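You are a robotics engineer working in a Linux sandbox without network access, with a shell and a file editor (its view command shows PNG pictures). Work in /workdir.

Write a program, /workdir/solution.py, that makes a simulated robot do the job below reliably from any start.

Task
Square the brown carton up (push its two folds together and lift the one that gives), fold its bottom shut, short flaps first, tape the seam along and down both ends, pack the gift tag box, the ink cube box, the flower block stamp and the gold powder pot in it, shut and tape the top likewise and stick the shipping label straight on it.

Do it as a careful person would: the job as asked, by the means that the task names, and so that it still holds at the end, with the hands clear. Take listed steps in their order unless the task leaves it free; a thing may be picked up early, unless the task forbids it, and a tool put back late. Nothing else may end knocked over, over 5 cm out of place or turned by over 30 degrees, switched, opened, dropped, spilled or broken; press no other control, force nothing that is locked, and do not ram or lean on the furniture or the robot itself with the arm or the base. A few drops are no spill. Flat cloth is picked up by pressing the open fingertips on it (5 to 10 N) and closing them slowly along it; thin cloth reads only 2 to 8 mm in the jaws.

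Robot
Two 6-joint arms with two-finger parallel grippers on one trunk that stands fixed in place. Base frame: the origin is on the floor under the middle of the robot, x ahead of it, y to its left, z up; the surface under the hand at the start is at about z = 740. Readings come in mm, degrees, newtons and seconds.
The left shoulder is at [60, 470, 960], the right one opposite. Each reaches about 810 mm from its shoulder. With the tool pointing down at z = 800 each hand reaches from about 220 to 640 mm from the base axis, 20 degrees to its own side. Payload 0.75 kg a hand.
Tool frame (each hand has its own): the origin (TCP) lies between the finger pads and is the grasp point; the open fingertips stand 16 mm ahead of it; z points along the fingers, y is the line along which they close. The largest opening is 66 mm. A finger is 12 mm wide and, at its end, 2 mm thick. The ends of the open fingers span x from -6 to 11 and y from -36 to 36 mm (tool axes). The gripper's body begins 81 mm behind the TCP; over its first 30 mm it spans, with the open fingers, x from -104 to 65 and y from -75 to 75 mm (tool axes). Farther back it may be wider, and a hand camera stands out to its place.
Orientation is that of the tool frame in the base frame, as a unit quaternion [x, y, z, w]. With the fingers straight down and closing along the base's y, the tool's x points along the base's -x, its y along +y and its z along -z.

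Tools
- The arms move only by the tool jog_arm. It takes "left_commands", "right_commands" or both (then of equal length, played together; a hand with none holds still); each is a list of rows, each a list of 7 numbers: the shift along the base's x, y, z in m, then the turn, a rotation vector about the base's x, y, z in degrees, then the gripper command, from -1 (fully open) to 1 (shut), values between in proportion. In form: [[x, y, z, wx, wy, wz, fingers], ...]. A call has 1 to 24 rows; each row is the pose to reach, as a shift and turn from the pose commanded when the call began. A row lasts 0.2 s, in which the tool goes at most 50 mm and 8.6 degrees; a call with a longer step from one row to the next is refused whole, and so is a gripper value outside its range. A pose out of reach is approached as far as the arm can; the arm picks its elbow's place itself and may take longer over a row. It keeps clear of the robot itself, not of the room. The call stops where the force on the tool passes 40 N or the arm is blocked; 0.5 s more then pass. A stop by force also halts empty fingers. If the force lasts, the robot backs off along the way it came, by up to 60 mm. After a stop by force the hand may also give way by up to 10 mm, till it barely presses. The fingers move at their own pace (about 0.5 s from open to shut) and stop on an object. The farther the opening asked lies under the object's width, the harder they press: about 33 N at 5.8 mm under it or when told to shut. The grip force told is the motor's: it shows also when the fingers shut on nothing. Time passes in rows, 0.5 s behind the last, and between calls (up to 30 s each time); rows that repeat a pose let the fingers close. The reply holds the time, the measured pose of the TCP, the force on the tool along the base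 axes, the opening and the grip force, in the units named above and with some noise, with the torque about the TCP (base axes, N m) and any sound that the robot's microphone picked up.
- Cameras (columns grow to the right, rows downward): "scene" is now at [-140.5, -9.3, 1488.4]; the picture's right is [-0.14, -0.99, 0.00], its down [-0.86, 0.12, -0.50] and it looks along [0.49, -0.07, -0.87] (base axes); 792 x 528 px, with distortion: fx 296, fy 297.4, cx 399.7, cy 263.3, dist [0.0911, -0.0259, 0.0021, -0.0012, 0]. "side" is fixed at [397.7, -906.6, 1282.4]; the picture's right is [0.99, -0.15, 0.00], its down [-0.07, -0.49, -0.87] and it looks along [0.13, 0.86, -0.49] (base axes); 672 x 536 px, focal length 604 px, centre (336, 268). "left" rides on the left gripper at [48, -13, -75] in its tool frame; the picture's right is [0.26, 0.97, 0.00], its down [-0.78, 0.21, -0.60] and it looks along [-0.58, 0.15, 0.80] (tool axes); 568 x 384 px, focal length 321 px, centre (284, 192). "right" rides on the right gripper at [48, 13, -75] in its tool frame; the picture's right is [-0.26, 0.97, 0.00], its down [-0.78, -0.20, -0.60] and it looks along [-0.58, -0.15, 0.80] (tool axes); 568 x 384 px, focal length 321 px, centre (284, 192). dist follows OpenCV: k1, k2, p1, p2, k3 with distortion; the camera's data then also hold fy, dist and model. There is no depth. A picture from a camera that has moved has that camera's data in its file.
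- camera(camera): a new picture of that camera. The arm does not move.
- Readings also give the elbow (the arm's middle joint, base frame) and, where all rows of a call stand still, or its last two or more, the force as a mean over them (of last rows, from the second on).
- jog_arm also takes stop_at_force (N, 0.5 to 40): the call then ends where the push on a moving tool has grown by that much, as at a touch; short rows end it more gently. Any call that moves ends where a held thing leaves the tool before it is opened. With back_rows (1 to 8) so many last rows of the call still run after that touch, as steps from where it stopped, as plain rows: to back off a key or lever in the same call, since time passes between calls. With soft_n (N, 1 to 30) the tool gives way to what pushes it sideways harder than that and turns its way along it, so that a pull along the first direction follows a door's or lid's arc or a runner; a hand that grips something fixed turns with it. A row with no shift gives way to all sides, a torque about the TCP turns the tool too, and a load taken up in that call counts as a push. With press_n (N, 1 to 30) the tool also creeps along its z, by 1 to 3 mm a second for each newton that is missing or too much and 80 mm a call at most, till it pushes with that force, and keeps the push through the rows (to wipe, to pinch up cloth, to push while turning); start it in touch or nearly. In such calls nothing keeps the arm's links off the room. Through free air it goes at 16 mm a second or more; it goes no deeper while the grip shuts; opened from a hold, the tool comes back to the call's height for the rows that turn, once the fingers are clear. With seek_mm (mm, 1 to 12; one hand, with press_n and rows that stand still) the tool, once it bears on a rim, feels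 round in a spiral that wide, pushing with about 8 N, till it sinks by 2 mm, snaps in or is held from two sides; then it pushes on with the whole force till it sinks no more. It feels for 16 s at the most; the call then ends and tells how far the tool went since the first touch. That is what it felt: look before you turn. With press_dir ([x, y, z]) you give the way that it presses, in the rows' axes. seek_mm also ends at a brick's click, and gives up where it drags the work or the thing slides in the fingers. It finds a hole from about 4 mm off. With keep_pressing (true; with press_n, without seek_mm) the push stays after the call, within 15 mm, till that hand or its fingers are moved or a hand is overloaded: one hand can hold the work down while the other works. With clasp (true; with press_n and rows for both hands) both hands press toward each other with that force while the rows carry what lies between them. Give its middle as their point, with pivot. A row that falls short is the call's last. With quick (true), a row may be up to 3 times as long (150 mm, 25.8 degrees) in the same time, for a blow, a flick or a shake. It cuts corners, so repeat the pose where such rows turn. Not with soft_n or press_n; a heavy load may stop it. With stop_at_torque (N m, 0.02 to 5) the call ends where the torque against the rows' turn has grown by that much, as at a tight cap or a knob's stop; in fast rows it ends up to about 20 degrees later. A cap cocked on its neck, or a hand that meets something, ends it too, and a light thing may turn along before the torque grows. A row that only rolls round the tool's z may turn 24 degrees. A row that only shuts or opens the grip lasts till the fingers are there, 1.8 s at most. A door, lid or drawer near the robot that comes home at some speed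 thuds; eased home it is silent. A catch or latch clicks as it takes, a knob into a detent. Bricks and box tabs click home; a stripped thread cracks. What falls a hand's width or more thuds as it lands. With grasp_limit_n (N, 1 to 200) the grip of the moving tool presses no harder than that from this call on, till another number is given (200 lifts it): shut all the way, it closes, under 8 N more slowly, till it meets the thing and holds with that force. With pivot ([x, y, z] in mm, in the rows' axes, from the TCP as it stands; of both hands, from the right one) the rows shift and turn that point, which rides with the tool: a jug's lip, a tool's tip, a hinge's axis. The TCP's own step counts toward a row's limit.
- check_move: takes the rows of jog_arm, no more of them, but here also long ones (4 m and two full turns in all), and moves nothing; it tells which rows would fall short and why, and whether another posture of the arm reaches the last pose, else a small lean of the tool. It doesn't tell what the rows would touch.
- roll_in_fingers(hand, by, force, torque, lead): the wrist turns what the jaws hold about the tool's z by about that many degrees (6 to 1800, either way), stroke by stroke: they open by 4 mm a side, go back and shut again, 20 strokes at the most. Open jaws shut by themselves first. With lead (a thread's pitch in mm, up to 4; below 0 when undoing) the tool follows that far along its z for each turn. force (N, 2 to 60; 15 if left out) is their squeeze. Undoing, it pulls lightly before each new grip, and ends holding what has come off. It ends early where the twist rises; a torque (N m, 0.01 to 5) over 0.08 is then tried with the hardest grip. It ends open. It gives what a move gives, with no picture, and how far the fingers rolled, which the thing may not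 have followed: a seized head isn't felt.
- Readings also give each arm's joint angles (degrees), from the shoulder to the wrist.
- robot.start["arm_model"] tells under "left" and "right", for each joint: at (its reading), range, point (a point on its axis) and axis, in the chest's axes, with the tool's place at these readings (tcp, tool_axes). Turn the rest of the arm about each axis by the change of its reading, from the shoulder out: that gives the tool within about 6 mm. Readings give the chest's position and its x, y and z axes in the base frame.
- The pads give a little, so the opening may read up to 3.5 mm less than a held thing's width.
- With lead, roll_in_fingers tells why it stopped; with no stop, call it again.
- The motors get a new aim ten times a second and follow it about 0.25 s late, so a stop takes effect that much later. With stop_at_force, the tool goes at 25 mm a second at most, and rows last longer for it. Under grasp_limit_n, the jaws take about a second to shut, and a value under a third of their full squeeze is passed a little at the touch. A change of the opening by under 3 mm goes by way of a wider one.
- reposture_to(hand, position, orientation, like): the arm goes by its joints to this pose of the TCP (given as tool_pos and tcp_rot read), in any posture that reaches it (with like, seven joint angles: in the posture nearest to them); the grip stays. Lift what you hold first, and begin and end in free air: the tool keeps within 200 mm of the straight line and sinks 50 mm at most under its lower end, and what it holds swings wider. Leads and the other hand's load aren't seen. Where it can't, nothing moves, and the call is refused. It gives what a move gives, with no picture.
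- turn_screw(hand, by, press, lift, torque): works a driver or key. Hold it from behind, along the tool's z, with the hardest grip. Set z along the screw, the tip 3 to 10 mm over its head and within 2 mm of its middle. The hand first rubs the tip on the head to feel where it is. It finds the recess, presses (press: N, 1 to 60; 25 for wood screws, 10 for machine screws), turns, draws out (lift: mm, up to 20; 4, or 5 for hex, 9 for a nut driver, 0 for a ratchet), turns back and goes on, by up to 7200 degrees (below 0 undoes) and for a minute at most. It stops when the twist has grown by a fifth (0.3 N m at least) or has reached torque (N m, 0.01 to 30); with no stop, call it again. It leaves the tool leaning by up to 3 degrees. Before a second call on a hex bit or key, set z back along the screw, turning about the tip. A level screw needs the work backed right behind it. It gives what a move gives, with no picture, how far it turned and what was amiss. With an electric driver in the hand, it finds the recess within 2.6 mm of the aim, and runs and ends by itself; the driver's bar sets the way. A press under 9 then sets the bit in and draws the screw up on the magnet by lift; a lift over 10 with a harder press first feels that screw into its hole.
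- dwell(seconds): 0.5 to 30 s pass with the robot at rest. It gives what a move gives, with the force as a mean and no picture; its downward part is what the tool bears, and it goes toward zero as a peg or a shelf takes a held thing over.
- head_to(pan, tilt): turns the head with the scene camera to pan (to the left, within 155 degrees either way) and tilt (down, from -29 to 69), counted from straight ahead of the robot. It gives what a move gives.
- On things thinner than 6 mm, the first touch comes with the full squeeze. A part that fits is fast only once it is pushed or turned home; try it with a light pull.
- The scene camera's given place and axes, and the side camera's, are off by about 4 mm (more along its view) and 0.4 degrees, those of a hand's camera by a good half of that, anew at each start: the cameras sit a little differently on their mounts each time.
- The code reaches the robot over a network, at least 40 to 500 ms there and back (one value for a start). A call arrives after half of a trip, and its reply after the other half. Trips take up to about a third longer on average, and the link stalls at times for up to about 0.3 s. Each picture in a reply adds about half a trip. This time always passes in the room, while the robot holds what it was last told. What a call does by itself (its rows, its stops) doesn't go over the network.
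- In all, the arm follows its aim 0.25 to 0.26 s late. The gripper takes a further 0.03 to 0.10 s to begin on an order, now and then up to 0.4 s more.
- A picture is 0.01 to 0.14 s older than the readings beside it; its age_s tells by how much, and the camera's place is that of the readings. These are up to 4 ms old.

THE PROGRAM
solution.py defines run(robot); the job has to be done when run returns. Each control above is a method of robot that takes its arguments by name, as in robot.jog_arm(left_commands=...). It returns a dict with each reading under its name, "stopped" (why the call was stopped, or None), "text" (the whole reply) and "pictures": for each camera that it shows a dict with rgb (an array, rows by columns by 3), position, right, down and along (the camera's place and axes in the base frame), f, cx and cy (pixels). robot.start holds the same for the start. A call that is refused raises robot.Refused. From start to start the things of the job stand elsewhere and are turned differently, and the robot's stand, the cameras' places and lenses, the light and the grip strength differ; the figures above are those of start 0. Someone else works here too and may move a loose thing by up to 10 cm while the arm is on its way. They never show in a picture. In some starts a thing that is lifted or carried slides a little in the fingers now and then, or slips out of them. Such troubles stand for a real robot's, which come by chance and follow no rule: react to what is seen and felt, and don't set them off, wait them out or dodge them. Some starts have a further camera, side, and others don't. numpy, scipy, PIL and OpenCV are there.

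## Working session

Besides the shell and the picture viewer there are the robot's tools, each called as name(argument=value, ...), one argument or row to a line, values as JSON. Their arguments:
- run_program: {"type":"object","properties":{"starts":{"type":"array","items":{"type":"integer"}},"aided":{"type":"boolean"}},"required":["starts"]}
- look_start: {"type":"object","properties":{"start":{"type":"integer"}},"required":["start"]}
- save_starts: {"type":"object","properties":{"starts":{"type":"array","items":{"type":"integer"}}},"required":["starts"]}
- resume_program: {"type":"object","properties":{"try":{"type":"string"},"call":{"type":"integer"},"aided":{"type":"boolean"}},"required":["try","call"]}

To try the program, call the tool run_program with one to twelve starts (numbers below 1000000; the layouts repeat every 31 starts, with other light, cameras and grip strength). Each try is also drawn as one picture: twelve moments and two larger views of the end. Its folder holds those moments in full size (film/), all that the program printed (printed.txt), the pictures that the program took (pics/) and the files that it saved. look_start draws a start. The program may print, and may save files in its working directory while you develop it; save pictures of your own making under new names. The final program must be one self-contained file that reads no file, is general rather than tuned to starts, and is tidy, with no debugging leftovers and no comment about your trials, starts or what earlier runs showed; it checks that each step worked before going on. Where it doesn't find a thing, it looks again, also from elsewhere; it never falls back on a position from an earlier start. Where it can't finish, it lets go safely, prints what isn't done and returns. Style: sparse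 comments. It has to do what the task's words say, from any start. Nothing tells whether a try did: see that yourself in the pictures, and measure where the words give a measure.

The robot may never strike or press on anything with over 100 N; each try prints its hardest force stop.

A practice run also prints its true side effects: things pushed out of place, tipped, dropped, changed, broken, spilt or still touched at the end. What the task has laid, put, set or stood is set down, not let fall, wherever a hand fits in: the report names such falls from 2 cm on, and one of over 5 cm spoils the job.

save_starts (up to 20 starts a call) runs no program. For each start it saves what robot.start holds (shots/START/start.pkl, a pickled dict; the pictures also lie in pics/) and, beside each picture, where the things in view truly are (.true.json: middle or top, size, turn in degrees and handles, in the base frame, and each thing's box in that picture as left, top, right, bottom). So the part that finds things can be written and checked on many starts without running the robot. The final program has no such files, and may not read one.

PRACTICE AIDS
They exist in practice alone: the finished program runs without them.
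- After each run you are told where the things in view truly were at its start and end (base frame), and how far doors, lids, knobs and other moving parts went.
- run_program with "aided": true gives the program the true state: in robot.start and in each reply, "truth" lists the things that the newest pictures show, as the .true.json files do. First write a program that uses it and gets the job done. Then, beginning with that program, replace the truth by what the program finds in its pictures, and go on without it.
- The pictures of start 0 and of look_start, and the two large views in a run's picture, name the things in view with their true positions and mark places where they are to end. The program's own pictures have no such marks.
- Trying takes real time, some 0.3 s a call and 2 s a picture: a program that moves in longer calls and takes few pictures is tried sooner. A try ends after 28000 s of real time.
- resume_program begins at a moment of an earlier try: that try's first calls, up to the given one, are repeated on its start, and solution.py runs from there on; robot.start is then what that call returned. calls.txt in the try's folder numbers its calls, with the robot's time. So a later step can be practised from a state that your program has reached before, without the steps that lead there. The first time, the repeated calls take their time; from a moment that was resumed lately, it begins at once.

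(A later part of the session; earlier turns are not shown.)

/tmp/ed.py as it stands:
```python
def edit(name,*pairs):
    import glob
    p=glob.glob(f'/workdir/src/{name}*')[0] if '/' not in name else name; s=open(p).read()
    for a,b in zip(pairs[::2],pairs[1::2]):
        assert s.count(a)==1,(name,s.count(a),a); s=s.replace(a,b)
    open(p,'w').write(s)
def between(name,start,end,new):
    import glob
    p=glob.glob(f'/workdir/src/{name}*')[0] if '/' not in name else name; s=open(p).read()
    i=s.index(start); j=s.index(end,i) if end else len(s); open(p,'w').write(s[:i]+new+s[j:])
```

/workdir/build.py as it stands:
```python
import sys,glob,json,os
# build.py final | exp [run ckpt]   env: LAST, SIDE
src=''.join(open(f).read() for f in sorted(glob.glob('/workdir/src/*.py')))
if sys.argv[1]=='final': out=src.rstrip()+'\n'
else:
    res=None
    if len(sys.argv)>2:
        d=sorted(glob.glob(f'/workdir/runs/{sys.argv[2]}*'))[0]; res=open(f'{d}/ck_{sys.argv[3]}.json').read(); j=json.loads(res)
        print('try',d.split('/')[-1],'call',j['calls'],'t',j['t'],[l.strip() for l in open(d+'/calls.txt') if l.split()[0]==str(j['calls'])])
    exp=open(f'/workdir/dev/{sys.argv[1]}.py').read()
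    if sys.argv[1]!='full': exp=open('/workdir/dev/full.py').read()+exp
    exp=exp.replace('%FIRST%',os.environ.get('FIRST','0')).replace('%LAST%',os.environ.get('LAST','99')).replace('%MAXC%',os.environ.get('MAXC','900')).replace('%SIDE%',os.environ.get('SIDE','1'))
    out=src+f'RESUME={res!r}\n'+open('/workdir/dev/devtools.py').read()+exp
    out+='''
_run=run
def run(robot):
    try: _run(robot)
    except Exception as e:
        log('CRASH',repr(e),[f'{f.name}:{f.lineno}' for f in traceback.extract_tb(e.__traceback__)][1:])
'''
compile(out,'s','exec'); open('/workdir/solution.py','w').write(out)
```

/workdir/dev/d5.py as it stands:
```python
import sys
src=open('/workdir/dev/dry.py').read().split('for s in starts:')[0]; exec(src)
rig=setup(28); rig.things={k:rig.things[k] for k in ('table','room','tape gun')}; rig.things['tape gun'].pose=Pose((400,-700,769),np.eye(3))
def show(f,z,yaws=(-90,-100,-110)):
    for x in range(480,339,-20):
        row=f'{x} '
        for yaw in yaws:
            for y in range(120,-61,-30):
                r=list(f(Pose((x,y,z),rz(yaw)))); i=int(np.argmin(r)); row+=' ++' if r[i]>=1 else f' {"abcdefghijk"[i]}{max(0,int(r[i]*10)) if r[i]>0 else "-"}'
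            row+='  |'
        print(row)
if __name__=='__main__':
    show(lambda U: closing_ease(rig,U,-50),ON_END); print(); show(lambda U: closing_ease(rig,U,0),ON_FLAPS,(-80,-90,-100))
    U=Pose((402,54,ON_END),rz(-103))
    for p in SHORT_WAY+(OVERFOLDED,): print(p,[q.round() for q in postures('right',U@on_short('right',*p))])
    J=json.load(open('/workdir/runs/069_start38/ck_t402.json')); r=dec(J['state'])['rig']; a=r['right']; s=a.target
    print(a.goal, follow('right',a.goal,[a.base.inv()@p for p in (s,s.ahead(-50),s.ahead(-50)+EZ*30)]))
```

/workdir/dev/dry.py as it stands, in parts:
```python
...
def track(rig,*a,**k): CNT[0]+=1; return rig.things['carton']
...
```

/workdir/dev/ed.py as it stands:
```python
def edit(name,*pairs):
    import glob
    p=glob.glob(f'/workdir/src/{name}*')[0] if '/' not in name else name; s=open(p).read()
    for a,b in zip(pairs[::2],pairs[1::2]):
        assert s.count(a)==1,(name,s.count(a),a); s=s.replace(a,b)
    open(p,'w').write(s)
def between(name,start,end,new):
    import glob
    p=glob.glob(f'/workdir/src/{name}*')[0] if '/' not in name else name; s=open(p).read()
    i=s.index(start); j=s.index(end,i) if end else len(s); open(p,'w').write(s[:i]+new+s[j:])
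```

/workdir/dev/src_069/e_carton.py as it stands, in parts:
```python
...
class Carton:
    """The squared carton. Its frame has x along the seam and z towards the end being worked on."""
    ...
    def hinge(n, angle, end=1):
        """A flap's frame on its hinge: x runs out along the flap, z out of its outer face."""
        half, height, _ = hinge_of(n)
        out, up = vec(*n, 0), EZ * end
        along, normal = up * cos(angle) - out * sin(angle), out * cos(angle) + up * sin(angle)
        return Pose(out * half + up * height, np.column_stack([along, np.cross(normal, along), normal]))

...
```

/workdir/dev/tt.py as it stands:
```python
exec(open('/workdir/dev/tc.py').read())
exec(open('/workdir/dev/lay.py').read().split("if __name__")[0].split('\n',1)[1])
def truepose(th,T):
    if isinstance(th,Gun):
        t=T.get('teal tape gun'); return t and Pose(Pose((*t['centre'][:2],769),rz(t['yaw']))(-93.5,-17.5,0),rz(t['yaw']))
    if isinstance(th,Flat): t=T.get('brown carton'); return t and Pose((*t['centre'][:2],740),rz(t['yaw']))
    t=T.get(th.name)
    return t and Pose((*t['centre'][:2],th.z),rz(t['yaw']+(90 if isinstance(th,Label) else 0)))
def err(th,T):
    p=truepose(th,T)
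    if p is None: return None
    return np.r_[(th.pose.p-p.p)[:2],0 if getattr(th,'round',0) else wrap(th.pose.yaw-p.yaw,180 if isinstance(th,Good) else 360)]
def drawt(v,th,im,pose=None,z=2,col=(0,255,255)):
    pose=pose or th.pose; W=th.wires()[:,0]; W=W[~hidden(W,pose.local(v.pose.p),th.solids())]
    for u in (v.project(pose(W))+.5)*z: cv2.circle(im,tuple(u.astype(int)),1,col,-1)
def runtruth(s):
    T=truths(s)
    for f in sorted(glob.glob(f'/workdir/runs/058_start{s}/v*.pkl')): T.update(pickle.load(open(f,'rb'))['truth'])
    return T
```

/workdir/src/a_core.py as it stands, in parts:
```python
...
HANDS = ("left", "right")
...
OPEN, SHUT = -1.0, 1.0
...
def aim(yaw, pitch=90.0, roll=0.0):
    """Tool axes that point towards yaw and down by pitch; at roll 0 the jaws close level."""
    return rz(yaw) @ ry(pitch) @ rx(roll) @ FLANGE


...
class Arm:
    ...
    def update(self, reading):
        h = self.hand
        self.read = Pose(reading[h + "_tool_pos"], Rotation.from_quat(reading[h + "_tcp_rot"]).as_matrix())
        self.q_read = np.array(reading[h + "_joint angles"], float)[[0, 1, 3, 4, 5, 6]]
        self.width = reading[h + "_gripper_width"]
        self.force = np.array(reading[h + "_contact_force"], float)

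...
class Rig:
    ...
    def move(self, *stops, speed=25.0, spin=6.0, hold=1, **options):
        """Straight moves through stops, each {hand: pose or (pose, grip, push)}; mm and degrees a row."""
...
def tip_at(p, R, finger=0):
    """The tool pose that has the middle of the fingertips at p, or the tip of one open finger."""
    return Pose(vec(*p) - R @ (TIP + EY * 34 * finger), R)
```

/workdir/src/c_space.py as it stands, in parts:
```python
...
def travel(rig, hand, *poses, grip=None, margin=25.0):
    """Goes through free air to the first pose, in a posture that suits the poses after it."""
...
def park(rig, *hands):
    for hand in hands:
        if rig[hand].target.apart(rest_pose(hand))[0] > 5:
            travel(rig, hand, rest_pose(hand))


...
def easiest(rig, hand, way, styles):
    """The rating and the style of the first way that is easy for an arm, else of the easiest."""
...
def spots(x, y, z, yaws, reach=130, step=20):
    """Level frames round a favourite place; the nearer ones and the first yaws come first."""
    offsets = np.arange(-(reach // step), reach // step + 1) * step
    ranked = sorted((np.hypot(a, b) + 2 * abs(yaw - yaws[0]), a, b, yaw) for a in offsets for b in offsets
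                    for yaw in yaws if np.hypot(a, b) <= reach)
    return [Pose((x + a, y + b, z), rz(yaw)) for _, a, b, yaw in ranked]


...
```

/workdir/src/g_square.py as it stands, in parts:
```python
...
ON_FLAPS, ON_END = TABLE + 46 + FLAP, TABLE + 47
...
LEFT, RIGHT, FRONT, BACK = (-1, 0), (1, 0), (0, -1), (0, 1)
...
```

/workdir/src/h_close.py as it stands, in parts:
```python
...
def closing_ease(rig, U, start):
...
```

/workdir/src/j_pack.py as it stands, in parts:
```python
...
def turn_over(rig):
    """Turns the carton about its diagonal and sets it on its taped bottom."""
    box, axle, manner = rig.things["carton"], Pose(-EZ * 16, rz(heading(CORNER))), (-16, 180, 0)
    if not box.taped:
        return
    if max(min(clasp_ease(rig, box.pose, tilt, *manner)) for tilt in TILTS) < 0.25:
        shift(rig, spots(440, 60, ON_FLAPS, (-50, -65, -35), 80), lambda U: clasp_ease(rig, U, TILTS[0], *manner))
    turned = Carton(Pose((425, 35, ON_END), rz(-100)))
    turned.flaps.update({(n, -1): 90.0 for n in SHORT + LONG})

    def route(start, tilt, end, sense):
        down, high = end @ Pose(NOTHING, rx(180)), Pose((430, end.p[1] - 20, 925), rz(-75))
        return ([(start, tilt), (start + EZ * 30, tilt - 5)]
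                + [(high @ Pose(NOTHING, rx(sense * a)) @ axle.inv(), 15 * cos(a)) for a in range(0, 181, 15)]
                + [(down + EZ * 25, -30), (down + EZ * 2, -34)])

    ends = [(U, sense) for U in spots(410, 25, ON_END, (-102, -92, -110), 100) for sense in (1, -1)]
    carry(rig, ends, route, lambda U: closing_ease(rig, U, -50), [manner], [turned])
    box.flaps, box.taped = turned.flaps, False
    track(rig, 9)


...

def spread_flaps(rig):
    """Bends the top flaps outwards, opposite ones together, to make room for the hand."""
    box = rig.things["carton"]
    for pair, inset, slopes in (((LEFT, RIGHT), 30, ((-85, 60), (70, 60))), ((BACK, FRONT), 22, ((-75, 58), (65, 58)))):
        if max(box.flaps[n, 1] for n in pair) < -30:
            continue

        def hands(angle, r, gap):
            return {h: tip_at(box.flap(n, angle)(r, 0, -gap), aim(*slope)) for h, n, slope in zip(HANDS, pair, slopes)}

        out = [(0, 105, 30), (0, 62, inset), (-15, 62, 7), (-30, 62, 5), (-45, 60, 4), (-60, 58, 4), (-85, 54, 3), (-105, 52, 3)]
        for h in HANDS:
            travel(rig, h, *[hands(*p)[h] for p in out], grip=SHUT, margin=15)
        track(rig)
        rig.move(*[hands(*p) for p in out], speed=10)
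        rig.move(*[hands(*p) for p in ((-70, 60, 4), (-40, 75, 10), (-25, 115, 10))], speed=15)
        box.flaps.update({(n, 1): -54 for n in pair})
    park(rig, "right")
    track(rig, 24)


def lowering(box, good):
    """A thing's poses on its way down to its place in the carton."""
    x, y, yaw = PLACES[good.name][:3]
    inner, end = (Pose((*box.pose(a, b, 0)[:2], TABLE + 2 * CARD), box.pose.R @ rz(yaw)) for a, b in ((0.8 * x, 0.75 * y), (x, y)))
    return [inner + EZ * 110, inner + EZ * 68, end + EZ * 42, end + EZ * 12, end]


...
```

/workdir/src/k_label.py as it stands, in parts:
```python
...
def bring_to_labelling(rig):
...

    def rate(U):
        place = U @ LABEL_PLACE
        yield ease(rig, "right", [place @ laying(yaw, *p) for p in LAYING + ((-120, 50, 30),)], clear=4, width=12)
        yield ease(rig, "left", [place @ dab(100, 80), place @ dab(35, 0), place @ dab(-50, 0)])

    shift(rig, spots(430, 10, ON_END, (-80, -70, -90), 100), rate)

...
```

```bash
cd /workdir/dev; python3 - <<'E'
from ed import *
between('j_','def spread_flaps','def lowering','''def spreading(U, hand, n, yaw, pitch):
    """A hand's tips come down inside a flap, bend it far outwards and rise again."""
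    way = ((0, 105, 30), (0, 62, 30 if n[0] else 22), (-15, 62, 7), (-30, 62, 5), (-45, 60, 4), (-60, 58, 4), (-85, 54, 3),
           (-105, 52, 3), (-70, 60, 4), (-40, 75, 10), (-25, 115, 10))
    return [tip_at((U @ Carton.hinge(n, angle))(r, 0, -gap), aim(yaw, pitch)) for angle, r, gap in way]


def spreading_slope(rig, U, hand, n):
    yaw = {LEFT: -85, RIGHT: 70, BACK: -75, FRONT: 65}[n]
    return easiest(rig, hand, lambda slope: spreading(U, n, *slope), [(yaw, pitch) for pitch in (59, 52, 45)])


def spread_flaps(rig):
    """Bends the top flaps outwards, opposite ones together, to make room for the hand."""
    box = rig.things["carton"]
    for pair in ((LEFT, RIGHT), (BACK, FRONT)):
        if max(box.flaps[n, 1] for n in pair) < -30:
            continue
        styles = {h: (n, *spreading_slope(rig, box.pose, h, n)[1]) for h, n in zip(HANDS, pair)}
        for h in HANDS:
            travel(rig, h, *spreading(box.pose, *styles[h]), grip=SHUT, margin=15)
        track(rig)
        stops = [dict(zip(HANDS, poses)) for poses in zip(*[spreading(box.pose, *styles[h]) for h in HANDS])]
        rig.move(*stops[:-3], speed=10)
        rig.move(*stops[-3:], speed=15)
        box.flaps.update({(n, 1): -54 for n in pair})
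    park(rig, "right")
    track(rig, 24)


''')
edit('j_','def spreading(U, hand, n, yaw, pitch)','def spreading(U, n, yaw, pitch)',
'''    ends = [(U, sense) for U in spots(410''','''    def rate(U):
        yield from closing_ease(rig, U, -50)
        for hand, n in zip(HANDS * 2, (LEFT, RIGHT, BACK, FRONT)):
            yield spreading_slope(rig, U, hand, n)[0] / 0.7

    ends = [(U, sense) for U in spots(410''','lambda U: closing_ease(rig, U, -50), [manner]','rate, [manner]')
E
cat > d11.py <<'E'
exec(open('/workdir/dev/d5.py').read().split('if __name__')[0])
def f(U):
    yield from closing_ease(rig,U,-50)
    for hand, n in zip(HANDS * 2, (LEFT, RIGHT, BACK, FRONT)): yield spreading_slope(rig, U, hand, n)[0] / 0.7
show(f,ON_END,(-92,-102,-110))
E
python3 d11.py; cd ..; python3 dev/dry.py -v 2 | cut -c1-200 | grep -i "to \|FAIL"
```

```text
480  b- b- b- b2 j- f- f-  | b5 b8 ++ j1 j- j- f-  | d4 d7 j8 j- j- j- f-  |
460  b- b- b4 b7 j8 j- f-  | b8 ++ ++ ++ j1 j- f-  | d5 d8 ++ j8 j- j- f-  |
440  b- b5 b8 ++ ++ j7 f-  | ++ ++ ++ ++ ++ j- f-  | d7 d9 ++ ++ j7 j- j-  |
420  b5 b8 ++ ++ ++ ++ f-  | ++ ++ ++ ++ ++ j9 j-  | d8 ++ ++ ++ ++ j5 j-  |
400  b8 ++ ++ ++ ++ ++ f9  | ++ ++ ++ ++ ++ ++ j6  | d9 ++ ++ ++ ++ ++ j-  |
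380  ++ ++ ++ ++ ++ ++ ++  | ++ ++ ++ ++ ++ ++ ++  | ++ ++ ++ ++ ++ ++ j9  |
360  d8 d9 ++ ++ ++ ++ ++  | ++ ++ ++ ++ ++ ++ ++  | ++ ++ ++ ++ ++ ++ ++  |
340  d6 d6 d6 d6 d6 d6 d6  | k8 k8 k8 k8 k8 k8 k8  | ++ ++ ++ ++ ++ ++ ++  |
    to square the carton #14 [1.0, 1.0, 1.0, 1.0, 1.0, 1.0, 1.0, 1.0]
    to slide the carton #0 [1.0]
    to stand the carton up #1 [1.0, 1.0, 1.0, 1.0, 1.0, 1.0, 1.0, 1.0, 1.0, 1.0]
    to take the tape gun #0 [1.0]
    to tape the carton #38 [1.0, 0.8, 1.0, 0.9, 1.0, 1.0, 1.0, 1.0]
    to clasp the carton #0 [1.0, 1.0]
    to move the carton #84 [1.0, 1.0, 1.0, 1.0, 1.0, 1.0, 1.0, 1.0, 1.0, 1.0, 1.0, 1.0, 1.0, 1.0, 1.0]
    to grip the gift tag box #12 [1.0, 1.0, 1.0]
    to grip the ink cube box #2 [1.0, 1.0, 1.0]
    to grip the flower block stamp #2 [1.0, 1.0, 0.9]
    to grip the gold powder pot #0 [1.0, 1.0, 0.9]
    to tape the carton #10 [1.0, 0.8, 1.0, 1.0, 1.0, 1.0, 0.9, 1.0]
    to take the label #0 [1.0]
    to move the carton #21 [1.0, 1.0, 1.0, 1.0, 1.0, 1.0]
```

```bash
cd /workdir; SIDE=0 MAXC=800 python3 build.py full
```

```text
(no output)
```

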